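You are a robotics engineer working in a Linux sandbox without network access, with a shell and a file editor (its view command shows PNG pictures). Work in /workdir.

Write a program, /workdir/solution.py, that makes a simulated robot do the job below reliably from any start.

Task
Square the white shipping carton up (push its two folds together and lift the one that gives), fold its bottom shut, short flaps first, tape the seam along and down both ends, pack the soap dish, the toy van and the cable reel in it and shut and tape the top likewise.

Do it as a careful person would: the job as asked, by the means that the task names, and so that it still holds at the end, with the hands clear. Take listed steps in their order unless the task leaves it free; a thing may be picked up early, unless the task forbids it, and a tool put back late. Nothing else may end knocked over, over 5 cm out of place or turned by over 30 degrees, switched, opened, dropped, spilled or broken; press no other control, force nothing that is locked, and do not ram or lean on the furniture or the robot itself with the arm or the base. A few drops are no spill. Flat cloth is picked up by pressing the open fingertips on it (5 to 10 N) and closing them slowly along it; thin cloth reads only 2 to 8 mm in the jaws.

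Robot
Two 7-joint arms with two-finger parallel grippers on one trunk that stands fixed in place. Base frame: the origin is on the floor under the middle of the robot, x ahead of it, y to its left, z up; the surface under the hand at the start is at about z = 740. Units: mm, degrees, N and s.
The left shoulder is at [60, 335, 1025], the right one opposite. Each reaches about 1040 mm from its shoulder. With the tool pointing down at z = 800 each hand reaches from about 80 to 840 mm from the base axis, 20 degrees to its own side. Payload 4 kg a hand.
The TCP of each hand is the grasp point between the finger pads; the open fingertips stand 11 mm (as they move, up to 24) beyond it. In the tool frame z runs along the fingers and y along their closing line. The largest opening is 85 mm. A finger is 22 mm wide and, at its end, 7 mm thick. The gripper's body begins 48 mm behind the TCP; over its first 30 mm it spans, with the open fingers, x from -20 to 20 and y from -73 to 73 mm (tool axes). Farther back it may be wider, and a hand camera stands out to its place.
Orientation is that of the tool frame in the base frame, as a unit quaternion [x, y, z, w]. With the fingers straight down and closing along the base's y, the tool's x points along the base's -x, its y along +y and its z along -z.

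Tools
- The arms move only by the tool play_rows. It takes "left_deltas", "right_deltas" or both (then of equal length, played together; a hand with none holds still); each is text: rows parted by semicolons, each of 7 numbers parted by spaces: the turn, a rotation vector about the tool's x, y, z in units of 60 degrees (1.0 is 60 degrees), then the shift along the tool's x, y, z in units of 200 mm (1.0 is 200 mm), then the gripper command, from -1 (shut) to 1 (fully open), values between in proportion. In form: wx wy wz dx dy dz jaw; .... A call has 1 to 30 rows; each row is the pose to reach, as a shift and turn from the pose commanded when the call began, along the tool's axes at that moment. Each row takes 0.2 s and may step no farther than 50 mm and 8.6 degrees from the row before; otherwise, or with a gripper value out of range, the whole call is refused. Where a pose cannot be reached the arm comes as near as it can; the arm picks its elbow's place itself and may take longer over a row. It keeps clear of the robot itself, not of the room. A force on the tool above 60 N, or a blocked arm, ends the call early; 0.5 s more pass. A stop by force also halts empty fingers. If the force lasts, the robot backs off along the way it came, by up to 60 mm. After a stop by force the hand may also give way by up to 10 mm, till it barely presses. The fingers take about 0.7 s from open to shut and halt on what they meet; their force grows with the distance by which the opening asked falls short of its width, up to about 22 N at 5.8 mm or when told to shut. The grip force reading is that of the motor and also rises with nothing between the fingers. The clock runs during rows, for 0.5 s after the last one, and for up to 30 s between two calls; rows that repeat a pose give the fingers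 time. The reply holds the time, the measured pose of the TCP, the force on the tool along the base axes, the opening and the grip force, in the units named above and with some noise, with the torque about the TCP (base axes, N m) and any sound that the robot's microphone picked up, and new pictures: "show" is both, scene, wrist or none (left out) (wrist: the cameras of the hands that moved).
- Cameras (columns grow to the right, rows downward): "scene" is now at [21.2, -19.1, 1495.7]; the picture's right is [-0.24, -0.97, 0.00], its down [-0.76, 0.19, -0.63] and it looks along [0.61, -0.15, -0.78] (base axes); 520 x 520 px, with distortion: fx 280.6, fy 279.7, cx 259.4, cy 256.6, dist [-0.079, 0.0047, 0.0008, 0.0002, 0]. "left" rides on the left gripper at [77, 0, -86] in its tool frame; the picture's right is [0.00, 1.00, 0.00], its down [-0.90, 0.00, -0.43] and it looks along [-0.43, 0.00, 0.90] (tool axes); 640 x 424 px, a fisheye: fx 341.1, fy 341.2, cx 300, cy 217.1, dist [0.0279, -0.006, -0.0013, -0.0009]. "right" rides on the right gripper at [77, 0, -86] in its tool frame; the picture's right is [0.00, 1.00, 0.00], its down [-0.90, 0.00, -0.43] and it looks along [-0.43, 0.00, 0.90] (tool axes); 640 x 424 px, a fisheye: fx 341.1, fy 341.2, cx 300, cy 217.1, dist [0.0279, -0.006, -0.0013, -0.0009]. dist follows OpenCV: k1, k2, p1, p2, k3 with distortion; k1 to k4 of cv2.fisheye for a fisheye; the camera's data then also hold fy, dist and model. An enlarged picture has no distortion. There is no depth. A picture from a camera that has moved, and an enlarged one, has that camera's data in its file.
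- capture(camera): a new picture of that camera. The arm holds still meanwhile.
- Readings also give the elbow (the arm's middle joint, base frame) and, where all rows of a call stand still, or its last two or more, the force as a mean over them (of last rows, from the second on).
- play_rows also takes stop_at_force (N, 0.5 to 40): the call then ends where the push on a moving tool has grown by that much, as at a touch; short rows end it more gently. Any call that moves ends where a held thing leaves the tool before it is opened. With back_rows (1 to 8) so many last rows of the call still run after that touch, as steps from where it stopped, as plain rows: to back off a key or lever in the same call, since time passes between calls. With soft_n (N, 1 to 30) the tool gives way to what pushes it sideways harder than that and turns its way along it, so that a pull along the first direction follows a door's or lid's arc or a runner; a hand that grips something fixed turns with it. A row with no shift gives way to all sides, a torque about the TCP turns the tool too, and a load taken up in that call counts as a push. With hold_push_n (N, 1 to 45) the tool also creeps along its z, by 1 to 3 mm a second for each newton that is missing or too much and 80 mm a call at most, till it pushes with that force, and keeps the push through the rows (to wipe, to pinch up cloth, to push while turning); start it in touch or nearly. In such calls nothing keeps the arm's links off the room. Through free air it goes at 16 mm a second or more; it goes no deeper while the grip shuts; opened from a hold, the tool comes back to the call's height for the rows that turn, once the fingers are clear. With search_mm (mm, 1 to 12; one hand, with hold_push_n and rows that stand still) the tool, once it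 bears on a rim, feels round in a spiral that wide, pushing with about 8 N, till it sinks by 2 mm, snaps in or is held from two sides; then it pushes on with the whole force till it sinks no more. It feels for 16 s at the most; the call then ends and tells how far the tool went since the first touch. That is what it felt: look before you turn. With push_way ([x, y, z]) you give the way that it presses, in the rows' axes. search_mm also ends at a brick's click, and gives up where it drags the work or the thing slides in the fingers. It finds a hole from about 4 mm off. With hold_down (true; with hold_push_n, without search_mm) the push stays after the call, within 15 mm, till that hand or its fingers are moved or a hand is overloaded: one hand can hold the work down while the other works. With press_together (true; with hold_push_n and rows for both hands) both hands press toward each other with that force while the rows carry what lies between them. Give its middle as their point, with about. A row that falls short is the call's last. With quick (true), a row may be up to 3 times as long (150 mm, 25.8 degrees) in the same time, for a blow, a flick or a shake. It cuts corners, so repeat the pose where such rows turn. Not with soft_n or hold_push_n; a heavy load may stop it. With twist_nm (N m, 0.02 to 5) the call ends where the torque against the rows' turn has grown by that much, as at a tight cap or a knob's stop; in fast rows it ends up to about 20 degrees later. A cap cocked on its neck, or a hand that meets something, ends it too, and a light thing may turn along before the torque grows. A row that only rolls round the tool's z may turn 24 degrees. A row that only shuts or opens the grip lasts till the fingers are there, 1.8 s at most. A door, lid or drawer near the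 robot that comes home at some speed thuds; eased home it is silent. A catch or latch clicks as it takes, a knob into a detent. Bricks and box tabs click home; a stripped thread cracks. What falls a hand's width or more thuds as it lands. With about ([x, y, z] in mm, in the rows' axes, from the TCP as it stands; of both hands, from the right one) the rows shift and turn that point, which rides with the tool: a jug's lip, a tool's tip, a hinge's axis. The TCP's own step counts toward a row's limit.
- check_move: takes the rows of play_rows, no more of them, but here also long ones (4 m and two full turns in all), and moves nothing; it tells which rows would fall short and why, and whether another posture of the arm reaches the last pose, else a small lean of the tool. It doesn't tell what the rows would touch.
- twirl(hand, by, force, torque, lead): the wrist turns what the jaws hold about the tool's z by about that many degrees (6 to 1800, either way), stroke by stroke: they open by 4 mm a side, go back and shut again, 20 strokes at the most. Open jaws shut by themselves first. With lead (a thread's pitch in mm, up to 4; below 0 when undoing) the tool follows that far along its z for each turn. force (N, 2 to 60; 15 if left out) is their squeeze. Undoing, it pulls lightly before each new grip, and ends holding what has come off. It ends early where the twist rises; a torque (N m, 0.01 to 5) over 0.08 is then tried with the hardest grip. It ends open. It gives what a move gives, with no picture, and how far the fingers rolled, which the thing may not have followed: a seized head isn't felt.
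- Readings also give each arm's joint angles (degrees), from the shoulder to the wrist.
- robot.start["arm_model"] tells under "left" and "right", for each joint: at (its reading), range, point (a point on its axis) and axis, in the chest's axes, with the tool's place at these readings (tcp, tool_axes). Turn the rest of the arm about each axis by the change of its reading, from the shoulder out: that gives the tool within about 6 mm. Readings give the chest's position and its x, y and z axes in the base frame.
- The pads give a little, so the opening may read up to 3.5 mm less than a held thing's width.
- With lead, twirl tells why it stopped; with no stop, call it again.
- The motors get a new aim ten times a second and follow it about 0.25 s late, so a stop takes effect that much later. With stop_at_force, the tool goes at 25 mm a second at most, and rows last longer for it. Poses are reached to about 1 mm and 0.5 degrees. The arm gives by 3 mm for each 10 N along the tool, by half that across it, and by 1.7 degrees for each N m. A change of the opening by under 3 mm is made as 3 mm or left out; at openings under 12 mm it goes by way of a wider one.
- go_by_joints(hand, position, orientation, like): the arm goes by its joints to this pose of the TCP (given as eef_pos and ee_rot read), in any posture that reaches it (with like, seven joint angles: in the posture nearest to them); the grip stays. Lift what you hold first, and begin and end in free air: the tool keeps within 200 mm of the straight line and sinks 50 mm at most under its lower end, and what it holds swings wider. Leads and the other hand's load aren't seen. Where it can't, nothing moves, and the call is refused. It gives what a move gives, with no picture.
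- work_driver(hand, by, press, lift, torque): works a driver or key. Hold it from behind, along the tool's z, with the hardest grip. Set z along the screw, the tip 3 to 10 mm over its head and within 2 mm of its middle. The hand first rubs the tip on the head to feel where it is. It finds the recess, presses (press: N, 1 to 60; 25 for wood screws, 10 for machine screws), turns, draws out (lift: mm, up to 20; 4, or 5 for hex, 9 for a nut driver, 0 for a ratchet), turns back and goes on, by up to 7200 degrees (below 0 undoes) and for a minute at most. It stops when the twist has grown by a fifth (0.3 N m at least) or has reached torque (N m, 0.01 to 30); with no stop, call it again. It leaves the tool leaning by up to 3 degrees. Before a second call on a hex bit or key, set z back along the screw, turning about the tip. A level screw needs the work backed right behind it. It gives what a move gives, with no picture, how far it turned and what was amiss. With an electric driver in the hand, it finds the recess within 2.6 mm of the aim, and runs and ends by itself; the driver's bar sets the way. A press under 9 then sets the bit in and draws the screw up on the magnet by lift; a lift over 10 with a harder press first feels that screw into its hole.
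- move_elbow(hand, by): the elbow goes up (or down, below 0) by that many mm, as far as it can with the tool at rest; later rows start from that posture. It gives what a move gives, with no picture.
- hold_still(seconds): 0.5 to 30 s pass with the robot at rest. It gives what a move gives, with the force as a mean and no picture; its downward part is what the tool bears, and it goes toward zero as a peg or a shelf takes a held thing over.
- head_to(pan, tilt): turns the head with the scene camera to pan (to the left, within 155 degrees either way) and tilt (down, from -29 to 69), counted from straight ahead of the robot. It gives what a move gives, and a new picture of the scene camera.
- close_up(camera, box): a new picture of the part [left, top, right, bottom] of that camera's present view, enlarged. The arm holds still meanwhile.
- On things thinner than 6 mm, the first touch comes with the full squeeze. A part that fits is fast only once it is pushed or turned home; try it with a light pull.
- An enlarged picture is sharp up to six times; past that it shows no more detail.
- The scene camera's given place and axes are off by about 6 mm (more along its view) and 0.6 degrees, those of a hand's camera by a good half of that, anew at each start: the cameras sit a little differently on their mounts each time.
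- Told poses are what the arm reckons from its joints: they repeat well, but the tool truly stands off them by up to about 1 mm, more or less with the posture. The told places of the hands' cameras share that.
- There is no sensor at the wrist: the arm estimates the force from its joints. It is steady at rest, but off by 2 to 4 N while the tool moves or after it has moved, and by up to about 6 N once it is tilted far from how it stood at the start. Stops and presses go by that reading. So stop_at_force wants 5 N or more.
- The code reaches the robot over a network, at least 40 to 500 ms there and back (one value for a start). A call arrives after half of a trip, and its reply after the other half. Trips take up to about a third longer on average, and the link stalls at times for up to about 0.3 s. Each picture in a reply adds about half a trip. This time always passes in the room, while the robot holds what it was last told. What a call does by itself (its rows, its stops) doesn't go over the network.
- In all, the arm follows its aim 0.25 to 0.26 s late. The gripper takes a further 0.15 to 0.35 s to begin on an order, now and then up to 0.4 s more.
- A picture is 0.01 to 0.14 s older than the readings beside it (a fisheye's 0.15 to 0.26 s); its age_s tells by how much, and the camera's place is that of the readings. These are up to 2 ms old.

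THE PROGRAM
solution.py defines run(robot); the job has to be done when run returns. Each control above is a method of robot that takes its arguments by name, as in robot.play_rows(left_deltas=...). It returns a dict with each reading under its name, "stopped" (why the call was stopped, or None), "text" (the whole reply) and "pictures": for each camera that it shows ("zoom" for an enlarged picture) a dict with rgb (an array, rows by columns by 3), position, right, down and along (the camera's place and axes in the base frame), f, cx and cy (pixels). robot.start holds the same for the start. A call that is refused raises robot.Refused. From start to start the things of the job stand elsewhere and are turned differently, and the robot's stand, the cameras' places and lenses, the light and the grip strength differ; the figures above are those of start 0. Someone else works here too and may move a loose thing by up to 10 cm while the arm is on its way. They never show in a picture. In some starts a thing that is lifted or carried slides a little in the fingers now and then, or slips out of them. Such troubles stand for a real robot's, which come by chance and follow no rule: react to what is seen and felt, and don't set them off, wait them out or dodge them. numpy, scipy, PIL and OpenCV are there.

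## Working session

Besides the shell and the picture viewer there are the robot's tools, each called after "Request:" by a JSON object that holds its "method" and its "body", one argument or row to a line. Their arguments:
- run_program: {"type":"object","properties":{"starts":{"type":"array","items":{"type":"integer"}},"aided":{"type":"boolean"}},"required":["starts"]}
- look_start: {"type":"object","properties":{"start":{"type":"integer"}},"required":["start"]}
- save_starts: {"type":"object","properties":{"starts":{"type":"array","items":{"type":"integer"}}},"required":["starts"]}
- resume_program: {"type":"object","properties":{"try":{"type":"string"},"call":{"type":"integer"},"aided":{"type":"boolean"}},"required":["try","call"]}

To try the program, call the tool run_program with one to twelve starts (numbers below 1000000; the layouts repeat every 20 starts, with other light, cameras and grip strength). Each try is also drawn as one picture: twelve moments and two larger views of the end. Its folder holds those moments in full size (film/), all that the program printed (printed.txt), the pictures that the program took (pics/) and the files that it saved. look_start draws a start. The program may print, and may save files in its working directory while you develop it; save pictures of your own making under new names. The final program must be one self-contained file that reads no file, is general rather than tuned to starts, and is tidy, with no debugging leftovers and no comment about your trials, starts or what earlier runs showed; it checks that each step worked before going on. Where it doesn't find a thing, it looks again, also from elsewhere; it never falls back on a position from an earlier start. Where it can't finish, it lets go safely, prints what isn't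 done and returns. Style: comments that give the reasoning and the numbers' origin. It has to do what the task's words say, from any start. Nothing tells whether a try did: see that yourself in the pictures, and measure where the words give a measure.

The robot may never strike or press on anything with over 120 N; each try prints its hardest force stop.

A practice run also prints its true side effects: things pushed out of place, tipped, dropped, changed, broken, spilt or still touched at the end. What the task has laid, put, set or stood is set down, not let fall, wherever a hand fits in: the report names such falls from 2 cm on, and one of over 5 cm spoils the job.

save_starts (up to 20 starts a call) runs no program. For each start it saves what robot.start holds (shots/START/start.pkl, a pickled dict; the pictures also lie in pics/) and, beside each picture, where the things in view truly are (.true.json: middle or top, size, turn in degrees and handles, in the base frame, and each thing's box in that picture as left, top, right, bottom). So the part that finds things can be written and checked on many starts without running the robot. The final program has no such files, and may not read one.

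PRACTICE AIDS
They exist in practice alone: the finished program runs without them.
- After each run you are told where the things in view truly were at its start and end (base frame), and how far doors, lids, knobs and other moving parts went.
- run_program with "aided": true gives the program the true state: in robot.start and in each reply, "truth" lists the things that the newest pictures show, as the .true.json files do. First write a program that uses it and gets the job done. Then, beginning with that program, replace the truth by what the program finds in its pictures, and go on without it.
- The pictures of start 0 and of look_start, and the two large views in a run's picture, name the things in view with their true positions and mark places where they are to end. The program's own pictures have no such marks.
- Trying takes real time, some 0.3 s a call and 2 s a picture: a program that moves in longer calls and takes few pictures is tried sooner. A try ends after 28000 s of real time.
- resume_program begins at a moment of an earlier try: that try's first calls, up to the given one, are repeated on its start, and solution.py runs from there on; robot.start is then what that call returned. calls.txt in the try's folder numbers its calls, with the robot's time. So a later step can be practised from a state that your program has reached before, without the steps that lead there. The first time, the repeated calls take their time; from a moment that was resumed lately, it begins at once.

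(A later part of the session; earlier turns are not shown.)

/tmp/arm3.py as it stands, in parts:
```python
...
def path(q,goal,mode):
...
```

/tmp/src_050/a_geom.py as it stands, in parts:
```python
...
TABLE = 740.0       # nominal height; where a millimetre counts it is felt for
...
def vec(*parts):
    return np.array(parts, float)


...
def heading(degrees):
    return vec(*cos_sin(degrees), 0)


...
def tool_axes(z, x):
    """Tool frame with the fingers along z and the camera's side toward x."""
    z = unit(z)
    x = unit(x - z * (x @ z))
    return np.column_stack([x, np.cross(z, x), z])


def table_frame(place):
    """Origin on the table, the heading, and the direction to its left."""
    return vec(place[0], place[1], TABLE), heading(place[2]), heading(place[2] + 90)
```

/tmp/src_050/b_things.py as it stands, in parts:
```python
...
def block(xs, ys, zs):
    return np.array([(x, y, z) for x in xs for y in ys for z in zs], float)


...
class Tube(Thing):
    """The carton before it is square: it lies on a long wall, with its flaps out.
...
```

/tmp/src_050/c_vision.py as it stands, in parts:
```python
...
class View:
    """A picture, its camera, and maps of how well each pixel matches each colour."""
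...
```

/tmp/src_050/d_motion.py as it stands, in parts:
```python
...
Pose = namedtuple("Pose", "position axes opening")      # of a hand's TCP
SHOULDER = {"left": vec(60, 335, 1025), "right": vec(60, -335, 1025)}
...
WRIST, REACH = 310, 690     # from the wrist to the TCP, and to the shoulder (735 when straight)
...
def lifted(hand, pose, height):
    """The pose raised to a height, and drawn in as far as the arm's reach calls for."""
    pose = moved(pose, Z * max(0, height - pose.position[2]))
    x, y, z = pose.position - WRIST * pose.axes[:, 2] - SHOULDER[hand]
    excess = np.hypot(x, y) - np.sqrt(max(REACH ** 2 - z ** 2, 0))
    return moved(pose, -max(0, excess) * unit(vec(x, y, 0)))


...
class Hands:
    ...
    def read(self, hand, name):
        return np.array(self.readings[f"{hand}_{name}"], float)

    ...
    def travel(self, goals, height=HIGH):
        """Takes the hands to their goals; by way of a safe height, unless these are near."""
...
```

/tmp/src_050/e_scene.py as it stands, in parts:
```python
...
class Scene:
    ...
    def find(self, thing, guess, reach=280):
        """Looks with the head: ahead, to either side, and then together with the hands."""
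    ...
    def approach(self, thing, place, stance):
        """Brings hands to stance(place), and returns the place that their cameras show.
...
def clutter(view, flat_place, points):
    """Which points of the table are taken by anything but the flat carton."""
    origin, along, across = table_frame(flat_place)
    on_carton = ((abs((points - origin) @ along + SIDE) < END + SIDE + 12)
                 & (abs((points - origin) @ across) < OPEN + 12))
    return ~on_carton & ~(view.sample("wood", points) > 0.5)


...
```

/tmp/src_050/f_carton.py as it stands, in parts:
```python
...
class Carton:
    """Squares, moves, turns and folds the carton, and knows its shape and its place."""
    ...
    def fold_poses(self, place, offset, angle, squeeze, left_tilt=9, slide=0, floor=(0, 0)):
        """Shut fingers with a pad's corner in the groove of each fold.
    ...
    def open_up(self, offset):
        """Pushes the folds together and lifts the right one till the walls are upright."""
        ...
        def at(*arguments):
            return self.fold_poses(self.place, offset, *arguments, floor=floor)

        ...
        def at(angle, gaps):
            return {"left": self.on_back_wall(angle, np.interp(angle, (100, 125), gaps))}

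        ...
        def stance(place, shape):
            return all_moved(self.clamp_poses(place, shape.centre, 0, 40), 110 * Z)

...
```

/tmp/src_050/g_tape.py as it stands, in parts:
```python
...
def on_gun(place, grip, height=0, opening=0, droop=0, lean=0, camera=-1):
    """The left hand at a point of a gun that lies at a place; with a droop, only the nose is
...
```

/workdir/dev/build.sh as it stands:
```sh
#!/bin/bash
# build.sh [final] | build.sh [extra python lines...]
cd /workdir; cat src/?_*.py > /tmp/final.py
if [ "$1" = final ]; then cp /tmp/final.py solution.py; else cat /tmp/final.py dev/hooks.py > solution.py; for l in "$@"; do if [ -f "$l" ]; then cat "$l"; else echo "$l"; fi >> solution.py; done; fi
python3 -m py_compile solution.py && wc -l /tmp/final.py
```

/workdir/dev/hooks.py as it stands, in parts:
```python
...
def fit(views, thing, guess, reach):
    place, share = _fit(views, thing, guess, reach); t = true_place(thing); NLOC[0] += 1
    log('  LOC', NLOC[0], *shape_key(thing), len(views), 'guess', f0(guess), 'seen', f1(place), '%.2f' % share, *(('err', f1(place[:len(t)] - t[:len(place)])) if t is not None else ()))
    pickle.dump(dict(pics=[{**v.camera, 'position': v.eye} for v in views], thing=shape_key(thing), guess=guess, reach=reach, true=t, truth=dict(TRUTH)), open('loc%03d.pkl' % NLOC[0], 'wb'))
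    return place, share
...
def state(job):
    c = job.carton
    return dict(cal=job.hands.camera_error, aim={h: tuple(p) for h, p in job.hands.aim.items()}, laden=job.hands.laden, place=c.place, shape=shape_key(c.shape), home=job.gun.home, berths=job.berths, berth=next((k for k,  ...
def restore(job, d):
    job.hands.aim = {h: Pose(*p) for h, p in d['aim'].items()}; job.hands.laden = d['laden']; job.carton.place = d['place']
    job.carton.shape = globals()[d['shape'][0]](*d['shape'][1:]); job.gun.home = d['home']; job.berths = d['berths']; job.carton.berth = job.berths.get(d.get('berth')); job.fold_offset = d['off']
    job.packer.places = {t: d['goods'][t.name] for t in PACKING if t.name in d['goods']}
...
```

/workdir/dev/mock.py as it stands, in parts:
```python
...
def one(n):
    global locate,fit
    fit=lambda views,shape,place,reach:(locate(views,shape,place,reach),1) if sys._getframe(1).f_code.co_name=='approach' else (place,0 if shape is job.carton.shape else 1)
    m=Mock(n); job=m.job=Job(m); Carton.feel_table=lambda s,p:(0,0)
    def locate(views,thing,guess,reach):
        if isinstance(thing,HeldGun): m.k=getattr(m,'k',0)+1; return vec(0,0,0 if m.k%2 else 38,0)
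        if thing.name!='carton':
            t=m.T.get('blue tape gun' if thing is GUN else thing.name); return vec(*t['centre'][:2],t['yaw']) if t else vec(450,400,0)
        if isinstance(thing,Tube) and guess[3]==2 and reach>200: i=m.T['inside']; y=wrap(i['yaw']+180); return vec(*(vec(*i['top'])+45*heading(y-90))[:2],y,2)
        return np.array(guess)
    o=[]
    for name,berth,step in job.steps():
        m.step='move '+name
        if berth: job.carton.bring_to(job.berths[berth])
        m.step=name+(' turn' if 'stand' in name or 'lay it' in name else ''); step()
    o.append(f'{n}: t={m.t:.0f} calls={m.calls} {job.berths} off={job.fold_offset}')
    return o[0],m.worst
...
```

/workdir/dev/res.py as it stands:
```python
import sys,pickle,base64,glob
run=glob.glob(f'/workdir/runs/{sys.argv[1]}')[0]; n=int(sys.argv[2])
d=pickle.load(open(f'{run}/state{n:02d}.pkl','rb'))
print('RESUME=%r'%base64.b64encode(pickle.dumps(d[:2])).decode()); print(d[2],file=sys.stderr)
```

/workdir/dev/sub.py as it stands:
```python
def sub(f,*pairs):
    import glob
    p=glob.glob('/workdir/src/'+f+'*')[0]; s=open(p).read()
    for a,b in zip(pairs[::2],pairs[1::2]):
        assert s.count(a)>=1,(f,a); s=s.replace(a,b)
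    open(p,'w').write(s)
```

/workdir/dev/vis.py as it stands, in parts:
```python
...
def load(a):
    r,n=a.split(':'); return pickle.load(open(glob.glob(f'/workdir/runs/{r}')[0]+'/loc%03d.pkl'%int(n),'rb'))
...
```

View /tmp/m.png

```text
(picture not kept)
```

```bash
cd /workdir && cp -r src /tmp/src_050 && cat dev/dropped2.py dev/sub.py; grep -n "TROUBLE\|left the tool" runs/050_start61/log.txt | cut -c1-250 | head; sed -n '420,436p' runs/050_start61/calls.txt | cut -c1-160; grep -n "TROUBLE" runs/050_start63/log.txt | cut -c1-300; cat src/h_pack.py
```

```text
def CUSTOM(job, steps):
    h = job.hands
    for hand in HANDS: h.resync(hand)
    h.aim['left'] = h.aim['left']._replace(opening=0); h.laden = {'left'}; job.gun.at_home = False
    tape, n = job.gun.tape, [0]
    def f():
        n[0] += 1
        if n[0] == 1: raise Trouble('dropped')
        tape()
    return [(a, b, f if 'tape' in a else c) for a, b, c in steps]
def sub(f,*pairs):
    import glob
    p=glob.glob('/workdir/src/'+f+'*')[0]; s=open(p).read()
    for a,b in zip(pairs[::2],pairs[1::2]):
        assert s.count(a)>=1,(f,a); s=s.replace(a,b)
    open(p,'w').write(s)
63:!! TROUBLE 71 run:1738 attempt:1634 shut_long_flaps:1005 fold_long_flaps:999 the long flaps did not both lie flat
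417:   TEXT 427 heard: thud / stopped (left hand): the held thing left the tool; the commanded pose is now the measured one
419:!! TROUBLE 427 attempt:1634 tape:1377 put_back:1233 unwind:622 stopped (left hand): the held thing left the tool; the commanded pose is now the measured one
428:!! TROUBLE 437 approach:707 travel:646 go:1680 go:568 left hand out of reach, approached as far as the arm can: row 9 (row 9: joint 6 at its end (1 is at the shoulder); short by 10.0 mm and 0.0 degrees)
436:!! TROUBLE 443 approach:707 travel:650 go:1680 go:568 left hand out of reach, approached as far as the arm can: row 9 (row 9: joint 6 at its end (1 is at the shoulder); short by 10.0 mm and 0.0 degrees)
439:!! TROUBLE 444 clear_up:1615 retreat:669 go:1680 go:568 left hand out of reach, approached as far as the arm can: row 1 (row 1: joint 6 at its end (1 is at the shoulder); short by 7.0 mm and 0.0 degrees)
447:!! TROUBLE 451 approach:707 travel:646 go:1680 go:568 left hand out of reach, approached as far as the arm can: row 9 (row 9: joint 6 at its end (1 is at the shoulder); short by 11.0 mm and 0.0 degrees)
455:!! TROUBLE 457 approach:707 travel:650 go:1680 go:568 left hand out of reach, approached as far as the arm can: row 9 (row 9: joint 6 at its end (1 is at the shoulder); short by 10.0 mm and 0.0 degrees)
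458:!! TROUBLE 458 clear_up:1615 retreat:669 go:1680 go:568 left hand out of reach, approached as far as the arm can: row 1 (row 1: joint 6 at its end (1 is at the shoulder); short by 7.0 mm and 0.0 degrees)
466:!! TROUBLE 465 approach:707 travel:646 go:1680 go:568 left hand out of reach, approached as far as the arm can: row 9 (row 9: joint 6 at its end (1 is at the shoulder); short by 9.0 mm and 0.0 degrees)
420 871.3 s go_by_joints
421 872.8 s go_by_joints
422 874.2 s go_by_joints
423 875.6 s go_by_joints
424 877.1 s go_by_joints
425 878.5 s go_by_joints
426 880.0 s go_by_joints
427 880.7 s go_by_joints
428 881.5 s play_rows
429 882.7 s hold_still
430 884.1 s play_rows
431 885.6 s play_rows
432 887.4 s play_rows
433 889.0 s play_rows
434 890.2 s head_to
435 891.4 s hold_still
436 891.6 s capture
322:!! TROUBLE 343 seat:1216 travel:646 go:1680 go:570 stopped in row 10 (left hand): the held thing left the tool; the commanded pose is now the measured one
370:!! TROUBLE 397 seat:1216 travel:646 go:1680 go:570 stopped in row 1 (left hand): the held thing left the tool; the commanded pose is now the measured one
# ---------------------------------------------------------------- packing

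FLOOR = 7       # the inside of the shut bottom, above the table

# For each of the goods: its width in the jaws, the fingertips' height above its foot, the
# hand's tilt toward its camera, where it is lowered (along and across the carton), the
# camera's heading there (from the carton's), and how far it is then slid along.
Packing = namedtuple("Packing", "width tips tilt spot camera slide")
# The hand's linkage is 136 mm wide, so upright it stays within 30 mm of the middle. The van
# pushes the dish on toward one end, and the reel gets to the other in a leaning hand. The
# van, the tallest, ends in the middle, where the short flaps don't dip.
PACKING = {DISH: Packing(54, 4, 0, (-31, -16), 90, 0),
           VAN: Packing(32, 7, 0, (28, -16), 90, -28),
           REEL: Packing(48, 6, 15, (66, 10), 205, 0)}


class Packer:
    """The right hand takes the goods into the open carton, which the left hand watches."""

    def __init__(self, hands, scene, carton):
        self.hands, self.scene, self.carton = hands, scene, carton
        self.places = {}        # where the goods that are still to pack were last seen
        self.taken = None       # the one that has left its place

    @staticmethod
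    def holding(thing, foot, camera, opening):
        """The pose that holds a thing with the middle of its foot at a point."""
        how = PACKING[thing]
        axes = leaning(heading(camera), how.tilt, heading(camera))
        return {"right": Pose(foot + Z * (how.tips + fingertip(how.width)), axes, opening)}

    def on_board(self, thing, place, height, opening):
        """Of the two ways round, the one that turns the camera away from the carton."""
        foot = table_frame(place)[0] + Z * (BOARD + height)
        away = heading_of(foot - self.carton.frame()[0])
        first = away if thing is REEL else away + wrap(place[2] - away, 180)
        camera = camera_side("right", foot, first)
        if thing is not REEL:
            camera = first if abs(camera - first) < 10 else first + 180
        return self.holding(thing, foot, camera, opening)

    def in_carton(self, thing, u, height, opening=0, place=None):
        how, place = PACKING[thing], self.carton.place if place is None else place
        origin, along, across = table_frame(place)
        foot = origin + along * u + across * how.spot[1] + Z * (FLOOR + height)
        return self.holding(thing, foot, place[2] + how.camera, opening)

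    def hover(self, thing, opening):
        """Looks at a thing and at its neighbours from above, and returns its place."""
        self.places[thing] = self.scene.approach(
            thing, self.places[thing], lambda place: self.on_board(thing, place, 140, opening))
        for other in self.places.keys() - {thing}:
            seen = locate(self.scene.views, other, self.places[other], 120)
            if seen is not None:
                self.places[other] = seen
        return self.places[thing]

    def has_room(self, thing, place, opening):
        """Whether the fingers, 12.5 mm thick, keep 5 mm from the other goods."""
        origin, along, across = table_frame(place)
        outside = opening / 2 + 12.5
        corners = origin + block((-PAD, 0, PAD), (-outside, outside), (0,)) @ [along, across, Z]
        hulls = [cv2.convexHull(other.solids(self.places[other])[0][:, :2].astype(np.float32))
                 for other in self.places.keys() - {thing}]
        return all(cv2.pointPolygonTest(hull, (x, y), True) < -5
                   for hull in hulls for x, y, _ in corners)

    def push_out(self, thing, place):
        """Pushes a crowded thing along its length, with half-open fingers against its end,
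        till they will fit beside it."""
        hands, width = self.hands, PACKING[thing].width
        behind = thing.shape[0][:, 0].max() + PAD + 10
        for shift in sorted(range(-85, 86, 10), key=abs):
            way = np.sign(shift) * heading(place[2])
            start, end = place - behind * way, place + abs(shift) * way
            if self.has_room(thing, start, width - 22) and self.has_room(thing, end, width + 22):
                break
        else:
            raise Trouble(f"there is no room round the {thing.name}")
        low = self.on_board(thing, start, 0, width - 22)
        hands.travel(all_moved(low, 50 * Z))
        if hands.go(low, stop_at_force=10):
            raise Trouble(f"there is no room behind the {thing.name}")
        hands.go(40, all_moved(low, (abs(shift) + 15) * way), all_moved(low, abs(shift) * way))
        self.places[thing] = end

    def pick(self, thing):
        hands, width = self.hands, PACKING[thing].width
        hands.park("right")
        place = self.hover(thing, width + 22)
        if not self.has_room(thing, place, width + 22):
            self.push_out(thing, place)
            place = self.hover(thing, width + 22)
        hands.travel(self.on_board(thing, place, 140, width + 22))
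        hands.go(self.on_board(thing, place, 45, width + 22))
        blocked = hands.go(self.on_board(thing, place, 0, width + 22), stop_at_force=10)
        if blocked or not 20 < hands.grip("right", 0) < width + 10:
            hands.grip("right", width + 22)
            raise Trouble(f"the {thing.name} was not caught")
        hands.laden.add("right")
        self.taken = thing
        hands.go(80, self.on_board(thing, place, 50, 0))

    def let_go(self):
        hands = self.hands
        hands.laden.discard("right")
        hands.grip("right", hands.pose("right").opening + 10)
        hands.go(40, {"right": moved(hands.aim["right"], 30 * Z)})

    def put_back(self):
        thing, place = self.taken, self.places[self.taken]
        self.hands.travel(self.on_board(thing, place, 50, 0))
        self.hands.go(self.on_board(thing, place, -25, 0), stop_at_force=7)
        self.let_go()
        self.taken = None

    def over_carton(self, thing, opening):
        def stance(place):
            watch = moved(self.carton.flap_poses(place, True, 0, 90)["left"], 110 * Z)
            return {"left": watch._replace(opening=85),
                    **self.in_carton(thing, PACKING[thing].spot[0], 190, opening, place)}

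        self.carton.approach(stance)

    def lower(self, thing, u):
        """Down till the thing stands. Returns how far above the floor its foot was due."""
        goal = self.in_carton(thing, u, -25)
        if not self.hands.go(goal, stop_at_force=7):
            raise Trouble(f"the {thing.name} did not meet the carton's floor")
        return self.hands.pose("right").position[2] - goal["right"].position[2] - 25

    def set_down(self, thing):
        hands, how = self.hands, PACKING[thing]
        self.over_carton(thing, 0)
        for u in how.spot[0] + vec(0, -6, 6):   # it may meet a neighbour, or the hand a flap
            hands.go(120, self.in_carton(thing, u, 55))
            height = self.lower(thing, u)
            if height < 18:
                break
        else:
            raise Trouble(f"something is in the {thing.name}'s way")
        if how.slide:
            hands.go(30, *(self.in_carton(thing, u + way, height + 3) for way in (0, how.slide)))
            self.lower(thing, u + how.slide)
        self.let_go()
        hands.go(150, self.in_carton(thing, u + how.slide, 190, hands.aim["right"].opening))

    def is_inside(self, thing, view):
        """Whether 3 square centimetres of its colour show in the carton."""
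        origin, along, across = table_frame(self.carton.place)
        grid = block(range(-95, 96, 5), range(-65, 66, 5), (FLOOR + 20,)) @ [along, across, Z]
        return (view.sample(thing.colour, (origin + grid)[None]) > 0.5).sum() * 25 > 300

    def has_ended_inside(self, thing):
        """Looks for a thing that is neither at its old place nor in the hand."""
        self.over_carton(thing, 85)
        if any(self.is_inside(thing, view) for view in self.scene.views):
            return True
        self.places[thing] = self.scene.find(thing, self.places[thing], 450)
        centre, along, across = self.carton.frame()
        off = table_frame(self.places[thing])[0] - centre
        return abs(off @ along) < END and abs(off @ across) < SIDE

    def pack(self, thing):
        if not (self.taken is thing and self.has_ended_inside(thing)):
            self.pick(thing)
            self.set_down(thing)
            if not any(self.is_inside(thing, view) for view in self.hands.look(*HANDS)):
                raise Trouble(f"the {thing.name} is not to be seen in the carton")
        del self.places[thing]
```

```bash
cd /workdir && python3 - <<'EOF'
import sys; sys.path.insert(0,'dev')
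from sub import sub
sub('d',
'''def camera_side(hand, point, wanted):''',
'''def strain(hand, pose, nearest):
    """By how many mm the wrist is too near its shoulder, or too far from it. The elbow meets
    its stop at 240."""
    distance = np.linalg.norm(pose.position - WRIST * pose.axes[:, 2] - SHOULDER[hand])
    return max(0, nearest - distance, distance - REACH)


def looking_at(hand, x, y):
    """The open hand high above a spot of the table, or aslant if that's out of reach."""
    spot = vec(max(x, 360), y, TABLE)
    above = lifted(hand, Pose(spot, tool_axes(-Z, X), 85), TABLE + 380)
    return {hand: above._replace(axes=tool_axes(spot - above.position, X))}


def camera_side(hand, point, wanted):''')
sub('e',
'''            above = vec(np.clip(guess[0], 380, 560), guess[1], TABLE + 380)
            self.hands.travel({hand: Pose(above, tool_axes(-Z, X), 85)})
''','''            self.hands.travel(looking_at(hand, *guess[:2]))
''')
sub('g',
'''        def stance(place):
            above = vec(max(place[0] + 40, 360), place[1], TABLE + 380)
            return {"left": Pose(above, tool_axes(-Z, X), 85)}

        for _ in range(8):
            seen = self.scene.find(self.gun, vec(430, 350, 0), 380)
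            seen = self.scene.approach(self.gun, seen, stance)
''','''        for _ in range(8):
            seen = self.scene.approach(self.gun, self.scene.find(self.gun, vec(470, 380, 0), 400),
                                       lambda at: looking_at("left", at[0] + 40, at[1]))
''',
'''        """Near the table's edge the hand has to lean, to keep its wrist 280 mm from the
        shoulder. Its camera takes the side that faces away from the shoulder."""
        def crowding(lean):
            pose = on_gun(place, grip, lean=lean)["left"]
            wrist = pose.position - WRIST * pose.axes[:, 2]
            return max(0, 280 - np.linalg.norm(wrist - SHOULDER["left"]))

        outward = heading(mean_heading) @ (table_frame(place)[0] - SHOULDER["left"])
        return {"lean": min(sorted(range(-40, 41, 5), key=abs), key=crowding),
                "camera": 1 if outward > 0 else -1}
''','''        """Near the table's edge and far out the hand has to lean, for its wrist's sake.
        Its camera takes the side that faces away from the shoulder."""
        lean = min(sorted(range(-40, 41, 5), key=abs),
                   key=lambda lean: strain("left", on_gun(place, grip, lean=lean)["left"], 280))
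        outward = heading(mean_heading) @ (table_frame(place)[0] - SHOULDER["left"])
        return {"lean": lean, "camera": 1 if outward > 0 else -1}
''')
sub('f',
'''        self.berth = None       # where it is to stand for the present step
''','''        self.berth = None       # where it is to stand for the present step
        self.offsets = []       # where along its folds it has been pushed while flat
''',
'''    def feel_table(self, poses):''',
'''    def best_offset(self):
        """Where along the folds to push. The board may lie close to the right fold, and the
        left one close under the shoulder. Where the carton stayed flat is a poor choice too."""
        def drawback(offset):
            left = self.fold_poses(self.place, offset, 2, -14)["left"]
            return (clutter(view, self.place, beside[None] + across * offset).sum()
                    + strain("left", left, 260) + 40 * self.offsets.count(offset))

        view, = self.hands.look("scene")
        origin, along, across = table_frame(self.place)
        beside = origin + block(range(-295, -254, 5), range(-25, 26, 5), (0,)) @ [along, across, Z]
        return min(sorted(range(-40, 41, 10), key=abs), key=drawback)

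    def feel_table(self, poses):''',
'''    def open_up(self, offset):
        """Pushes the folds together and lifts the right one till the walls are upright."""
        hands = self.hands
''','''    def open_up(self):
        """Pushes the folds together and lifts the right one till the walls are upright."""
        hands, offset = self.hands, self.best_offset()
''',
'''        if flat:
            floor =''','''        if flat:
            self.offsets.append(offset)
            floor =''',
'def square(self, offset):','def square(self):','self.open_up(offset)','self.open_up()')
sub('i',
'self.berths, self.fold_offset = {}, 0','self.berths = {}',
'''        # The board may lie close to the right fold; the finger goes where there is room.
        origin, along, across = table_frame(flat)
        beside = origin + block(range(-295, -254, 5), range(-25, 26, 5), (0,)) @ [along, across, Z]
        self.fold_offset = min((0, 20, -20, 40, -40), key=lambda offset: clutter(
            view, flat, beside[None] + across * offset).sum())
''','',
'lambda: carton.square(self.fold_offset)','carton.square')
EOF
sed -i "s/ off=job.fold_offset,//; s/; job.fold_offset = d\['off'\]//" dev/hooks.py; sed -i 's/ off={job.fold_offset}//' dev/mock.py
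cat > dev/e16.py <<'EOF'
import sys; sys.path.insert(0,'/workdir/dev')
import glob,pickle
src=open('/workdir/dev/vis.py').read().split("if __name__")[0]; exec(src)
class H:
    def look(s,c): return [s.v]
for run in sorted(glob.glob('/workdir/runs/050_*')+glob.glob('/workdir/runs/049_*')+glob.glob('/workdir/runs/048_*')):
    d=pickle.load(open(run+'/loc001.pkl','rb')); d2=pickle.load(open(run+'/loc002.pkl','rb'))
    v=View(d['pics'][0]); h=H(); h.v=View(d2['pics'][0])
    flat,sh=fit([v],Tube(),d['guess'],d['reach'])
    c=Carton(h,None); c.place=flat
    for k in range(5): c.offsets.append(c.best_offset())
    print(run[-11:],flat,c.offsets)
EOF
python3 dev/e16.py; dev/build.sh STOP=2
```

```text
048_start21 [387.3 146.4  89.3   2.7] [30, 40, 20, 10, 0]
048_start22 [354.8 184.   99.6   5.5] [10, 20, 0, 30, -10]
048_start23 [420.4 288.3  91.6   3.4] [0, -10, 10, -20, 20]
048_start24 [335.3 184.2  90.6   5.7] [0, -10, 10, -20, -30]
048_start25 [461.9 202.7  81.4   9.2] [0, -10, 10, -20, 20]
048_start27 [412.1 226.9  83.5   3.3] [0, -10, 10, -20, 20]
048_start29 [384.8 171.5 102.4   1. ] [0, -10, 10, -20, 20]
048_start30 [413.3  33.7  92.4   1.4] [10, 20, 30, 40, 0]
048_start31 [422.  236.9  76.4   6.9] [0, -10, 10, -20, 20]
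048_start32 [373.8 262.3  83.1   6.6] [0, -10, 10, -20, 20]
048_start34 [365.5 284.4  95.5   4.1] [0, -10, 10, -20, 20]
048_start35 [437.2 132.4  91.6   2.4] [0, -10, 10, -20, 20]
049_start40 [475.8 140.6  91.8   1.5] [30, 40, 20, 10, 0]
049_start41 [383.7 163.9  89.1   5.8] [20, 30, 40, 10, 0]
049_start46 [337.7  23.8  88.4  -5. ] [0, 10, 20, 30, 40]
049_start47 [408.8 217.2  83.5   2.3] [0, -10, 10, -20, 20]
049_start48 [445.9 101.5  91.1   1.6] [0, -10, 10, -20, 20]
049_start50 [422.9  37.7  91.7   2.8] [0, 10, 20, 30, 40]
049_start52 [357.8 269.4  83.1   2.8] [0, -10, 10, -20, 20]
049_start53 [437.7 112.   90.6   2.7] [0, -10, 10, -20, 20]
049_start56 [375.4 180.8  93.7  -6.2] [-40, -30, -20, -10, 0]
049_start57 [353.9 249.8  90.    5. ] [0, 10, 20, 30, 40]
049_start58 [407.8 128.   78.2   3.1] [0, -10, 10, -20, 20]
049_start59 [375.6 104.3  95.9  -4. ] [0, -10, 10, -20, 20]
050_start60 [474.7 139.   91.2   4.2] [0, 10, 20, 30, 40]
050_start61 [396.  155.9  88.5   6.1] [20, 30, 40, 10, 0]
050_start62 [346.2 192.3 100.4   3.7] [10, 20, 0, 30, -10]
050_start63 [437.1 277.5  90.5   5.6] [0, -10, 10, -20, 20]
050_start64 [335.7 179.5  91.8  -5.2] [0, -10, 10, -20, -30]
050_start65 [454.4 204.1  82.6   1.8] [0, -10, 10, -20, 20]
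050_start66 [353.6  20.3  86.7   5.2] [0, -10, 10, -20, 20]
050_start67 [430.5 225.7  82.5   6.4] [0, -10, 10, -20, 20]
050_start68 [446.8 102.4  90.5   1.8] [0, -10, 10, -20, 20]
050_start69 [393.  180.7 101.8   1.5] [0, -10, 10, -20, 20]
050_start70 [408.2  24.1  91.8   4.1] [0, 10, 20, 30, 40]
050_start71 [414.3 232.3  76.9   4.4] [0, -10, 10, -20, 20]
1665 /tmp/final.py
```

Request:
{"method": "run_program", "body": {
  "starts": [62,22]
}}

```text
start 62: the program ran to its end; ended at 88 s after 40 calls; force stops 0; side effects: none; picture: runs/051_start62/film.png
truly, at the start (base frame, mm): soap dish middle [599.0, -203.0, 760.0], turned -105.0 degrees; white shipping carton inside top [307.0, 175.0, 813.0], turned -80.0 degrees; toy van middle [517.0, -181.0, 767.0], turned -105.0 degrees; cable reel middle [444.0, -162.0, 764.0], turned -105.0 degrees; white shipping carton left top flap middle [427.0, 226.0, 748.0], turned to 0.0 degrees (shut 90.0, open 0.0); white shipping carton front top flap middle [436.0, 197.0, 742.0], turned to 0.0 degrees (shut 90.0, open 0.0); picking board middle [517.0, -181.0, 744.0], turned -105.0 degrees; white shipping carton left wall middle [346.0, 212.0, 748.0], turned to 2.0 degrees (shut 90.0, open 0.0); carton leaflet middle [696.0, 157.0, 873.0], turned -90.0 degrees; white shipping carton right wall middle [380.0, 15.0, 744.0], turned to 2.0 degrees (shut 90.0, open 0.0); white shipping carton left bottom flap middle [265.0, 198.0, 748.0], turned to 0.0 degrees (shut 90.0, open 0.0); white shipping carton back top flap middle [460.0, 60.0, 751.0], turned to 0.0 degrees (shut 90.0, open 0.0); white shipping carton back wall middle [375.0, 45.0, 751.0], turned to 178.0 degrees (shut 90.0, open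 0.0); white shipping carton right bottom flap middle [299.0, 1.0, 744.0], turned to -0.0 degrees (shut 90.0, open 0.0); blue tape gun middle [414.0, 535.0, 769.0], turned 7.0 degrees; white shipping carton front bottom flap middle [266.0, 168.0, 742.0], turned to 0.0 degrees (shut 90.0, open 0.0)
truly, at the end (base frame, mm): white shipping carton middle [365.0, 113.0, 742.0], turned -79.0 degrees; soap dish middle [599.0, -203.0, 760.0], turned -105.0 degrees; toy van middle [517.0, -181.0, 767.0], turned -105.0 degrees; cable reel middle [444.0, -162.0, 764.0], turned -105.0 degrees; white shipping carton back top flap middle [449.0, 134.0, 885.0], turned to 0.0 degrees (shut 90.0, open 0.0); white shipping carton left top flap middle [427.0, 230.0, 814.0], turned to -0.0 degrees (shut 90.0, open 0.0); white shipping carton back wall middle [364.0, 117.0, 885.0], turned to 88.0 degrees (shut 90.0, open 0.0); white shipping carton left wall middle [346.0, 215.0, 814.0], turned to 92.0 degrees (shut 90.0, open 0.0); white shipping carton left bottom flap middle [265.0, 200.0, 814.0], turned to -0.0 degrees (shut 90.0, open 0.0); white shipping carton back bottom flap middle [280.0, 101.0, 885.0], turned to 0.0 degrees (shut 90.0, open 0.0); blue tape gun middle [414.0, 535.0, 769.0], turned 7.0 degrees
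truly, parts that move: white shipping carton left top flap turns from 90 (shut) to 0 (open) degrees: 0 at the start, 0 to 0 on the way, -0 at the end; white shipping carton front top flap turns from 90 (shut) to 0 (open) degrees: 0 at the start, 0 to 0 on the way, 0 at the end; white shipping carton left wall turns from 90 (shut) to 0 (open) degrees: 2 at the start, 2 to 135 on the way, 92 at the end; white shipping carton right wall turns from 90 (shut) to 0 (open) degrees: 2 at the start, 2 to 135 on the way, 92 at the end; white shipping carton left bottom flap turns from 90 (shut) to 0 (open) degrees: 0 at the start, 0 to 0 on the way, -0 at the end; white shipping carton back top flap turns from 90 (shut) to 0 (open) degrees: 0 at the start, 0 to 0 on the way, 0 at the end; white shipping carton back wall turns from 90 (shut) to 0 (open) degrees: 178 at the start, 45 to 178 on the way, 88 at the end; white shipping carton right bottom flap turns from 90 (shut) to 0 (open) degrees: -0 at the start, -0 to -0 on the way, 0 at the end
END t88

start 22: the program ran to its end; ended at 80 s after 36 calls; force stops 0; side effects: none; picture: runs/051_start22/film.png
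truly, at the start (base frame, mm): soap dish middle [599.0, -203.0, 760.0], turned -105.0 degrees; white shipping carton inside top [307.0, 175.0, 813.0], turned -80.0 degrees; toy van middle [517.0, -181.0, 767.0], turned -105.0 degrees; cable reel middle [444.0, -162.0, 764.0], turned -105.0 degrees; picking board middle [517.0, -181.0, 744.0], turned -105.0 degrees; white shipping carton left top flap middle [427.0, 226.0, 748.0], turned to 0.0 degrees (shut 90.0, open 0.0); white shipping carton front top flap middle [436.0, 197.0, 742.0], turned to 0.0 degrees (shut 90.0, open 0.0); carton leaflet middle [696.0, 157.0, 873.0], turned -90.0 degrees; white shipping carton left wall middle [346.0, 212.0, 748.0], turned to 2.0 degrees (shut 90.0, open 0.0); white shipping carton right top flap middle [462.0, 29.0, 744.0], turned to -0.0 degrees (shut 90.0, open 0.0); white shipping carton back top flap middle [460.0, 60.0, 751.0], turned to 0.0 degrees (shut 90.0, open 0.0); white shipping carton right wall middle [380.0, 15.0, 744.0], turned to 2.0 degrees (shut 90.0, open 0.0); white shipping carton back wall middle [375.0, 45.0, 751.0], turned to 178.0 degrees (shut 90.0, open 0.0); white shipping carton left bottom flap middle [265.0, 198.0, 748.0], turned to 0.0 degrees (shut 90.0, open 0.0); white shipping carton front bottom flap middle [266.0, 168.0, 742.0], turned to 0.0 degrees (shut 90.0, open 0.0); white shipping carton right bottom flap middle [299.0, 1.0, 744.0], turned to -0.0 degrees (shut 90.0, open 0.0)
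truly, at the end (base frame, mm): white shipping carton middle [364.0, 114.0, 742.0], turned -80.0 degrees; soap dish middle [599.0, -203.0, 760.0], turned -105.0 degrees; toy van middle [517.0, -181.0, 767.0], turned -105.0 degrees; cable reel middle [444.0, -162.0, 764.0], turned -105.0 degrees; white shipping carton back top flap middle [448.0, 134.0, 885.0], turned to 0.0 degrees (shut 90.0, open 0.0); white shipping carton left top flap middle [427.0, 231.0, 814.0], turned to -0.0 degrees (shut 90.0, open 0.0); white shipping carton back wall middle [363.0, 119.0, 885.0], turned to 87.9 degrees (shut 90.0, open 0.0); white shipping carton left wall middle [346.0, 217.0, 814.0], turned to 92.1 degrees (shut 90.0, open 0.0); white shipping carton left bottom flap middle [264.0, 203.0, 814.0], turned to -0.0 degrees (shut 90.0, open 0.0); white shipping carton back bottom flap middle [278.0, 104.0, 885.0], turned to 0.0 degrees (shut 90.0, open 0.0); blue tape gun middle [414.0, 535.0, 769.0], turned 7.0 degrees
truly, parts that move: white shipping carton left top flap turns from 90 (shut) to 0 (open) degrees: 0 at the start, 0 to 0 on the way, -0 at the end; white shipping carton front top flap turns from 90 (shut) to 0 (open) degrees: 0 at the start, 0 to 0 on the way, 0 at the end; white shipping carton left wall turns from 90 (shut) to 0 (open) degrees: 2 at the start, 2 to 135 on the way, 92.1 at the end; white shipping carton right top flap turns from 90 (shut) to 0 (open) degrees: -0 at the start, -0 to -0 on the way, 0 at the end; white shipping carton back top flap turns from 90 (shut) to 0 (open) degrees: 0 at the start, 0 to 0 on the way, 0 at the end; white shipping carton right wall turns from 90 (shut) to 0 (open) degrees: 2 at the start, 2 to 135 on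 the way, 92.1 at the end; white shipping carton back wall turns from 90 (shut) to 0 (open) degrees: 178 at the start, 45 to 178 on the way, 87.9 at the end; white shipping carton left bottom flap turns from 90 (shut) to 0 (open) degrees: 0 at the start, 0 to 0 on the way, -0 at the end
END t80
```

```bash
cd /workdir && cut -c1-260 runs/051_start62/log.txt | sed -n 9,50p; sed -n 405,428p runs/050_start61/log.txt | cut -c1-220; ls runs/050_start61/state*; dev/build.sh "$(python3 dev/res.py 050_start61 5)" dev/dropped2.py STOP=6
```

```text
-- done 0 call 6 t11 
== 1 square the carton
7 t13 travel | L p[389 391 1151] e[0.1 -0.2 -0.0] F[0.0 -0.4 -0.9] M[0.1 0.1 0.1] w85 q[-35 6 -28 82 3 95 0] | R p[390 -390 1150] e[0.5 0.4 -0.5] F[-1.2 0.5 0.7] M[-0.2 -0.3 -0.1] w85 q[-19 5 -10 82 2 95 3]
  LOC 6 Tube 1 guess [346 192 100 4] seen [346.1 192.3 100.5 3.7] 0.92
13 t22 travel | L p[303 315 896] e[-0.5 -0.6 0.1] F[-0.4 -0.5 0.8] M[0.3 0.0 0.1] w0 q[-39 7 -33 135 -8 39 -88] | R p[376 -79 902] e[0.1 -0.2 -0.0] F[-1.2 0.9 -0.5] M[-0.1 -0.2 -0.2] w0 q[7 22 -22 115 -18 40 -93]
  LOC 7 Tube 2 guess [346 192 100 4] seen [352.7 180.7 99.7 3.5] 0.56
17 t27 feel_table | L p[311 304 780] e[-0.7 0.0 -0.2] F[0.4 0.0 0.7] M[0.0 0.1 -0.0] w0 q[-20 30 -20 143 4 8 -101] | R p[378 -92 781] e[-0.6 -0.8 -0.4] F[-1.6 -0.8 -0.7] M[-0.1 -0.4 -0.2] w0 q[5 39 -22 122 -20 18 -84]
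   TEXT 18 stopped in row 1 (right hand): the force on the tool changed by as much as was asked; the commanded pose now lies on the row's line, as far along as the tool got
18 t28 feel_table | L p[311 304 765] e[0.0 0.0 0.0] F[0.1 0.4 0.1] M[0.0 0.1 0.0] w0 q[-19 33 -17 144 5 4 -100] | R p[379 -92 766] e[0.0 0.0 0.0] F[-2.7 -0.3 0.4] M[-0.1 -0.5 -0.2] w0 q[5 41 -22 122 -20 16 -83]
19 t30 feel_table | L p[311 304 765] e[-0.1 0.0 3.9] F[-0.7 0.0 12.0] M[0.1 0.1 0.1] w0 q[-18 33 -17 144 5 4 -100] | R p[379 -92 766] e[-0.1 0.1 3.9] F[-3.8 -0.9 9.8] M[-0.1 -0.5 -0.2] w0 q[5 41 -22 122 -20 15 -83]
20 t31 open_up | L p[314 290 766] e[0.1 0.1 0.0] F[0.0 0.1 -0.4] M[0.1 0.1 -0.0] w0 q[-15 33 -17 143 3 4 -102] | R p[376 -77 766] e[-0.6 0.1 0.0] F[-0.8 -0.2 -1.9] M[0.0 -0.1 -0.2] w0 q[8 41 -22 122 -21 14 -85]
21 t38 open_up | L p[313 289 765] e[-1.6 3.5 -0.2] F[-2.4 10.4 -0.1] M[0.4 0.1 0.0] w0 q[-13 32 -16 143 2 4 -102] | R p[375 -59 832] e[2.3 -5.2 1.4] F[0.6 -12.2 2.2] M[-0.3 -0.3 -0.1] w0 q[14 31 -18 119 -21 26 -91]
22 t42 open_up | L p[325 226 767] e[-0.4 3.9 0.2] F[-2.9 11.5 0.2] M[-0.7 -0.1 -0.1] w0 q[-27 41 -34 144 1 -3 -100] | R p[366 -9 903] e[1.7 -2.5 3.3] F[-0.4 -7.6 7.4] M[-0.1 -0.2 -0.1] w0 q[23 24 -15 111 -19 38 -102]
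23 t43 open_up | L p[325 226 767] e[-0.4 2.7 0.2] F[-1.9 8.2 -1.0] M[-0.7 -0.1 -0.1] w0 q[-28 41 -34 144 1 -3 -100] | R p[366 -8 903] e[1.5 -1.5 5.6] F[-1.5 -7.5 11.4] M[-0.0 -0.2 -0.1] w0 q[23 24 -15 111 -19 38 -102]
24 t49 open_up | L p[376 49 910] e[1.5 -3.0 7.1] F[-2.4 -1.2 15.0] M[0.2 0.3 0.0] w50 q[0 25 -45 114 13 36 -150] | R p[372 -55 935] e[-0.9 0.7 0.4] F[-0.2 0.9 -0.5] M[-0.2 0.1 -0.1] w0 q[16 18 -14 112 -20 45 -96]
25 t54 overfold | L p[359 147 869] e[1.3 -2.7 3.1] F[-1.8 -4.1 9.8] M[0.1 0.0 0.1] w50 q[-17 25 -47 127 13 27 -137]
27 t70 overfold | L p[375 52 969] e[0.4 -0.0 -0.4] F[-0.9 0.0 -0.4] M[0.1 -0.0 0.0] w50 q[-6 20 -51 108 9 47 -147]
28 t74 travel | L p[388 391 1151] e[-1.3 -0.1 0.1] F[-0.6 -0.2 0.4] M[0.0 -0.1 0.1] w50 q[-66 13 -71 82 13 96 -10] | R p[387 -390 1151] e[-1.8 0.6 0.5] F[-1.4 1.4 0.6] M[-0.1 -0.1 -0.0] w0 q[-9 4 0 83 1 95 4]
29 t75 unwind | L p[388 391 1151] e[-1.3 -0.4 0.1] F[-0.7 -0.2 0.4] M[0.0 -0.1 0.1] w50 q[-66 13 -71 82 13 96 -10]
30 t76 JOINTS left [389 390 1147] [-56 11 -58 82 10 96 -7]
31 t77 JOINTS left [389 390 1145] [-54 10 -54 82 9 96 -6]
32 t79 JOINTS left [389 390 1147] [-44 8 -40 82 6 96 -2]
33 t80 JOINTS left [389 390 1150] [-38 6 -32 82 4 95 -0]
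34 t81 unwind | R p[387 -390 1151] e[-1.8 0.7 0.4] F[-1.2 1.2 -0.1] M[-0.1 -0.1 0.1] w0 q[-9 4 0 83 1 95 4]
35 t83 JOINTS right [388 -390 1149] [-18 5 -9 83 2 95 3]
36 t84 JOINTS right [388 -390 1149] [-24 5 -16 83 2 95 2]
37 t85 JOINTS right [389 -391 1151] [-36 6 -30 82 4 95 0]
  LOC 8 Tube 1 guess [364 112 100 90] seen [361.8 122.8 100.3 90.7] 0.83
-- done 1 call 40 t88 
END t88
415 t864 JOINTS left [593 240 1258] [-51 9 -40 89 126 -58 -119]
416 t865 JOINTS left [606 306 1276] [-55 1 -36 97 117 -46 -110]
417 t866 JOINTS left [594 390 1286] [-64 -8 -37 105 108 -33 -101]
418 t868 JOINTS left [560 447 1285] [-67 -16 -37 113 100 -22 -93]
419 t870 JOINTS left [527 438 1260] [-61 -22 -37 122 87 -8 -81]
420 t871 JOINTS left [510 442 1233] [-56 -22 -37 125 81 0 -75]
421 t873 JOINTS left [507 442 1231] [-47 -19 -37 123 70 13 -64]
422 t874 JOINTS left [510 431 1230] [-38 -16 -36 118 60 25 -55]
423 t876 JOINTS left [511 428 1230] [-33 -13 -36 112 51 36 -46]
424 t877 JOINTS left [507 430 1224] [-30 -9 -35 104 42 48 -37]
425 t878 JOINTS left [496 433 1207] [-29 -4 -33 96 32 60 -28]
426 t880 JOINTS left [479 434 1190] [-30 0 -31 88 23 72 -18]
   TEXT 427 heard: thud / stopped (left hand): the held thing left the tool; the commanded pose is now the measured one
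427 t881 JOINTS left [479 435 1188] [-30 0 -31 88 23 72 -18]
!! TROUBLE 427 attempt:1634 tape:1377 put_back:1233 unwind:622 stopped (left hand): the held thing left the tool; the commanded pose is now the measured one
428 t882 grip | L p[479 435 1188] e[0.0 0.0 -0.3] F[0.3 -0.3 -1.4] M[-0.2 0.1 0.0] w0 q[-30 1 -31 88 23 72 -18]
430 t884 retreat | L p[465 420 1222] e[-0.4 -0.3 -0.2] F[1.1 0.8 -0.3] M[-0.2 0.2 0.1] w0 q[-29 -1 -31 83 22 78 -17] | R p[391 -390 1192] e[-0.2 -0.4 0.4] F[-1.0 1.9 0.0] M[-0.3 -0.1 -0.0] w70 q[-26 6 -20 74 3 103 1]
431 t886 travel | R p[389 -392 1150] e[-0.5 -0.3 -0.1] F[-1.8 -0.9 0.1] M[0.2 -0.1 -0.1] w70 q[-27 5 -19 82 2 95 2]
432 t887 travel | L p[389 390 1151] e[-0.0 -0.3 0.4] F[0.1 1.4 0.7] M[-0.3 0.1 -0.2] w0 q[-33 5 -26 82 3 95 1]
433 t889 travel | L p[389 390 1151] e[0.1 -0.3 0.5] F[0.0 1.4 0.7] M[-0.3 0.1 -0.2] w0 q[-33 5 -26 82 3 95 1] | R p[389 -392 1151] e[-0.1 -1.1 -0.0] F[-2.3 -1.8 -0.3] M[0.3 -0.3 -0.1] w70 q[-27 5 -19 82 2 95 2]
  GUN None
  LOC 49 tape gun 1 guess [430 350 0] seen [591.1 576.8 160.5 0.0 0.0] 0.88
   TEXT 437 left hand out of reach, approached as far as the arm can: row 9 (row 9: joint 6 at its end (1 is at the shoulder); short by 10.0 mm and 0.0 degrees)
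!! TROUBLE 437 approach:707 travel:646 go:1680 go:568 left hand out of reach, approached as far as the arm can: row 9 (row 9: joint 6 at its end (1 is at the shoulder); short by 10.0 mm and 0.0 degrees)
runs/050_start61/state01.pkl
runs/050_start61/state02.pkl
runs/050_start61/state03.pkl
runs/050_start61/state04.pkl
runs/050_start61/state05.pkl
runs/050_start61/state06.pkl
runs/050_start61/state07.pkl
runs/050_start61/state08.pkl
runs/050_start61/state09.pkl
runs/050_start61/state10.pkl
runs/050_start61/state11.pkl
runs/050_start61/state12.pkl
runs/050_start61/state13.pkl
runs/050_start61/state14.pkl
1665 /tmp/final.py234.4
```

```bash
cd /workdir && dev/build.sh "$(python3 dev/res.py 050_start61 14)" dev/dropped2.py
```

```text
1665 /tmp/final.py723.4
```

Request:
{"method": "resume_program", "body": {
  "try": "050_start61",
  "call": 427
}}

```text
start 61: the program ran to its end; ended at 1424 s after 203 calls; force stops 0; side effects: none; picture: runs/052_start61/film.png
truly, at the start (base frame, mm): soap dish middle [546.0, -283.0, 760.0], turned -121.0 degrees; white shipping carton inside top [341.0, 153.0, 813.0], turned -91.0 degrees; toy van middle [473.0, -239.0, 767.0], turned -121.0 degrees; cable reel middle [409.0, -201.0, 764.0], turned -121.0 degrees; picking board middle [473.0, -239.0, 744.0], turned -121.0 degrees; white shipping carton left top flap middle [469.0, 181.0, 748.0], turned to 0.0 degrees (shut 90.0, open 0.0); white shipping carton front top flap middle [472.0, 151.0, 742.0], turned to 0.0 degrees (shut 90.0, open 0.0); white shipping carton left wall middle [386.0, 183.0, 748.0], turned to 2.0 degrees (shut 90.0, open 0.0); white shipping carton right top flap middle [464.0, -19.0, 744.0], turned to -0.0 degrees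 (shut 90.0, open 0.0); blue tape gun middle [447.0, 439.0, 769.0], turned -6.0 degrees; white shipping carton left bottom flap middle [304.0, 184.0, 748.0], turned to 0.0 degrees (shut 90.0, open 0.0); white shipping carton back top flap middle [469.0, 11.0, 751.0], turned to 0.0 degrees (shut 90.0, open 0.0); white shipping carton right wall middle [382.0, -18.0, 744.0], turned to 2.0 degrees (shut 90.0, open 0.0); carton leaflet middle [765.0, 146.0, 873.0], turned -83.0 degrees; white shipping carton front bottom flap middle [299.0, 154.0, 742.0], turned to 0.0 degrees (shut 90.0, open 0.0); white shipping carton back wall middle [382.0, 13.0, 751.0], turned to 178.0 degrees (shut 90.0, open 0.0)
truly, at the end (base frame, mm): white shipping carton middle [462.0, 12.0, 792.0], turned -138.0 degrees; blue tape gun middle [448.0, 439.0, 769.0], turned -5.0 degrees; white shipping carton left top flap middle [462.0, 106.0, 839.0], turned to 90.3 degrees (shut 90.0, open 0.0); white shipping carton back top flap middle [385.0, 88.0, 843.0], turned to 90.4 degrees (shut 90.0, open 0.0); picking board middle [473.0, -239.0, 744.0], turned -121.0 degrees
truly, parts that move: white shipping carton left top flap turns from 90 (shut) to 0 (open) degrees: 0 at the start, -1.4 to 147.3 on the way, 90.3 at the end; white shipping carton front top flap turns from 90 (shut) to 0 (open) degrees: 0 at the start, -75.5 to 90.4 on the way, 90.3 at the end; white shipping carton left wall turns from 90 (shut) to 0 (open) degrees: 2 at the start, 2 to 135 on the way, 87.2 at the end; white shipping carton right top flap turns from 90 (shut) to 0 (open) degrees: -0 at the start, -1.1 to 151.8 on the way, 91.7 at the end; white shipping carton left bottom flap turns from 90 (shut)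 to 0 (open) degrees: 0 at the start, 0 to 150.8 on the way, 89.7 at the end; white shipping carton back top flap turns from 90 (shut) to 0 (open) degrees: 0 at the start, -73.4 to 90.4 on the way, 90.4 at the end; white shipping carton right wall turns from 90 (shut) to 0 (open) degrees: 2 at the start, 2 to 135 on the way, 87.2 at the end; white shipping carton front bottom flap turns from 90 (shut) to 0 (open) degrees: 0 at the start, 0 to 90.4 on the way, 90 at the end
Trouble: dropped
Trouble: stopped (left hand): the held thing left the tool; the commanded pose is now the measured one
END t1424
```

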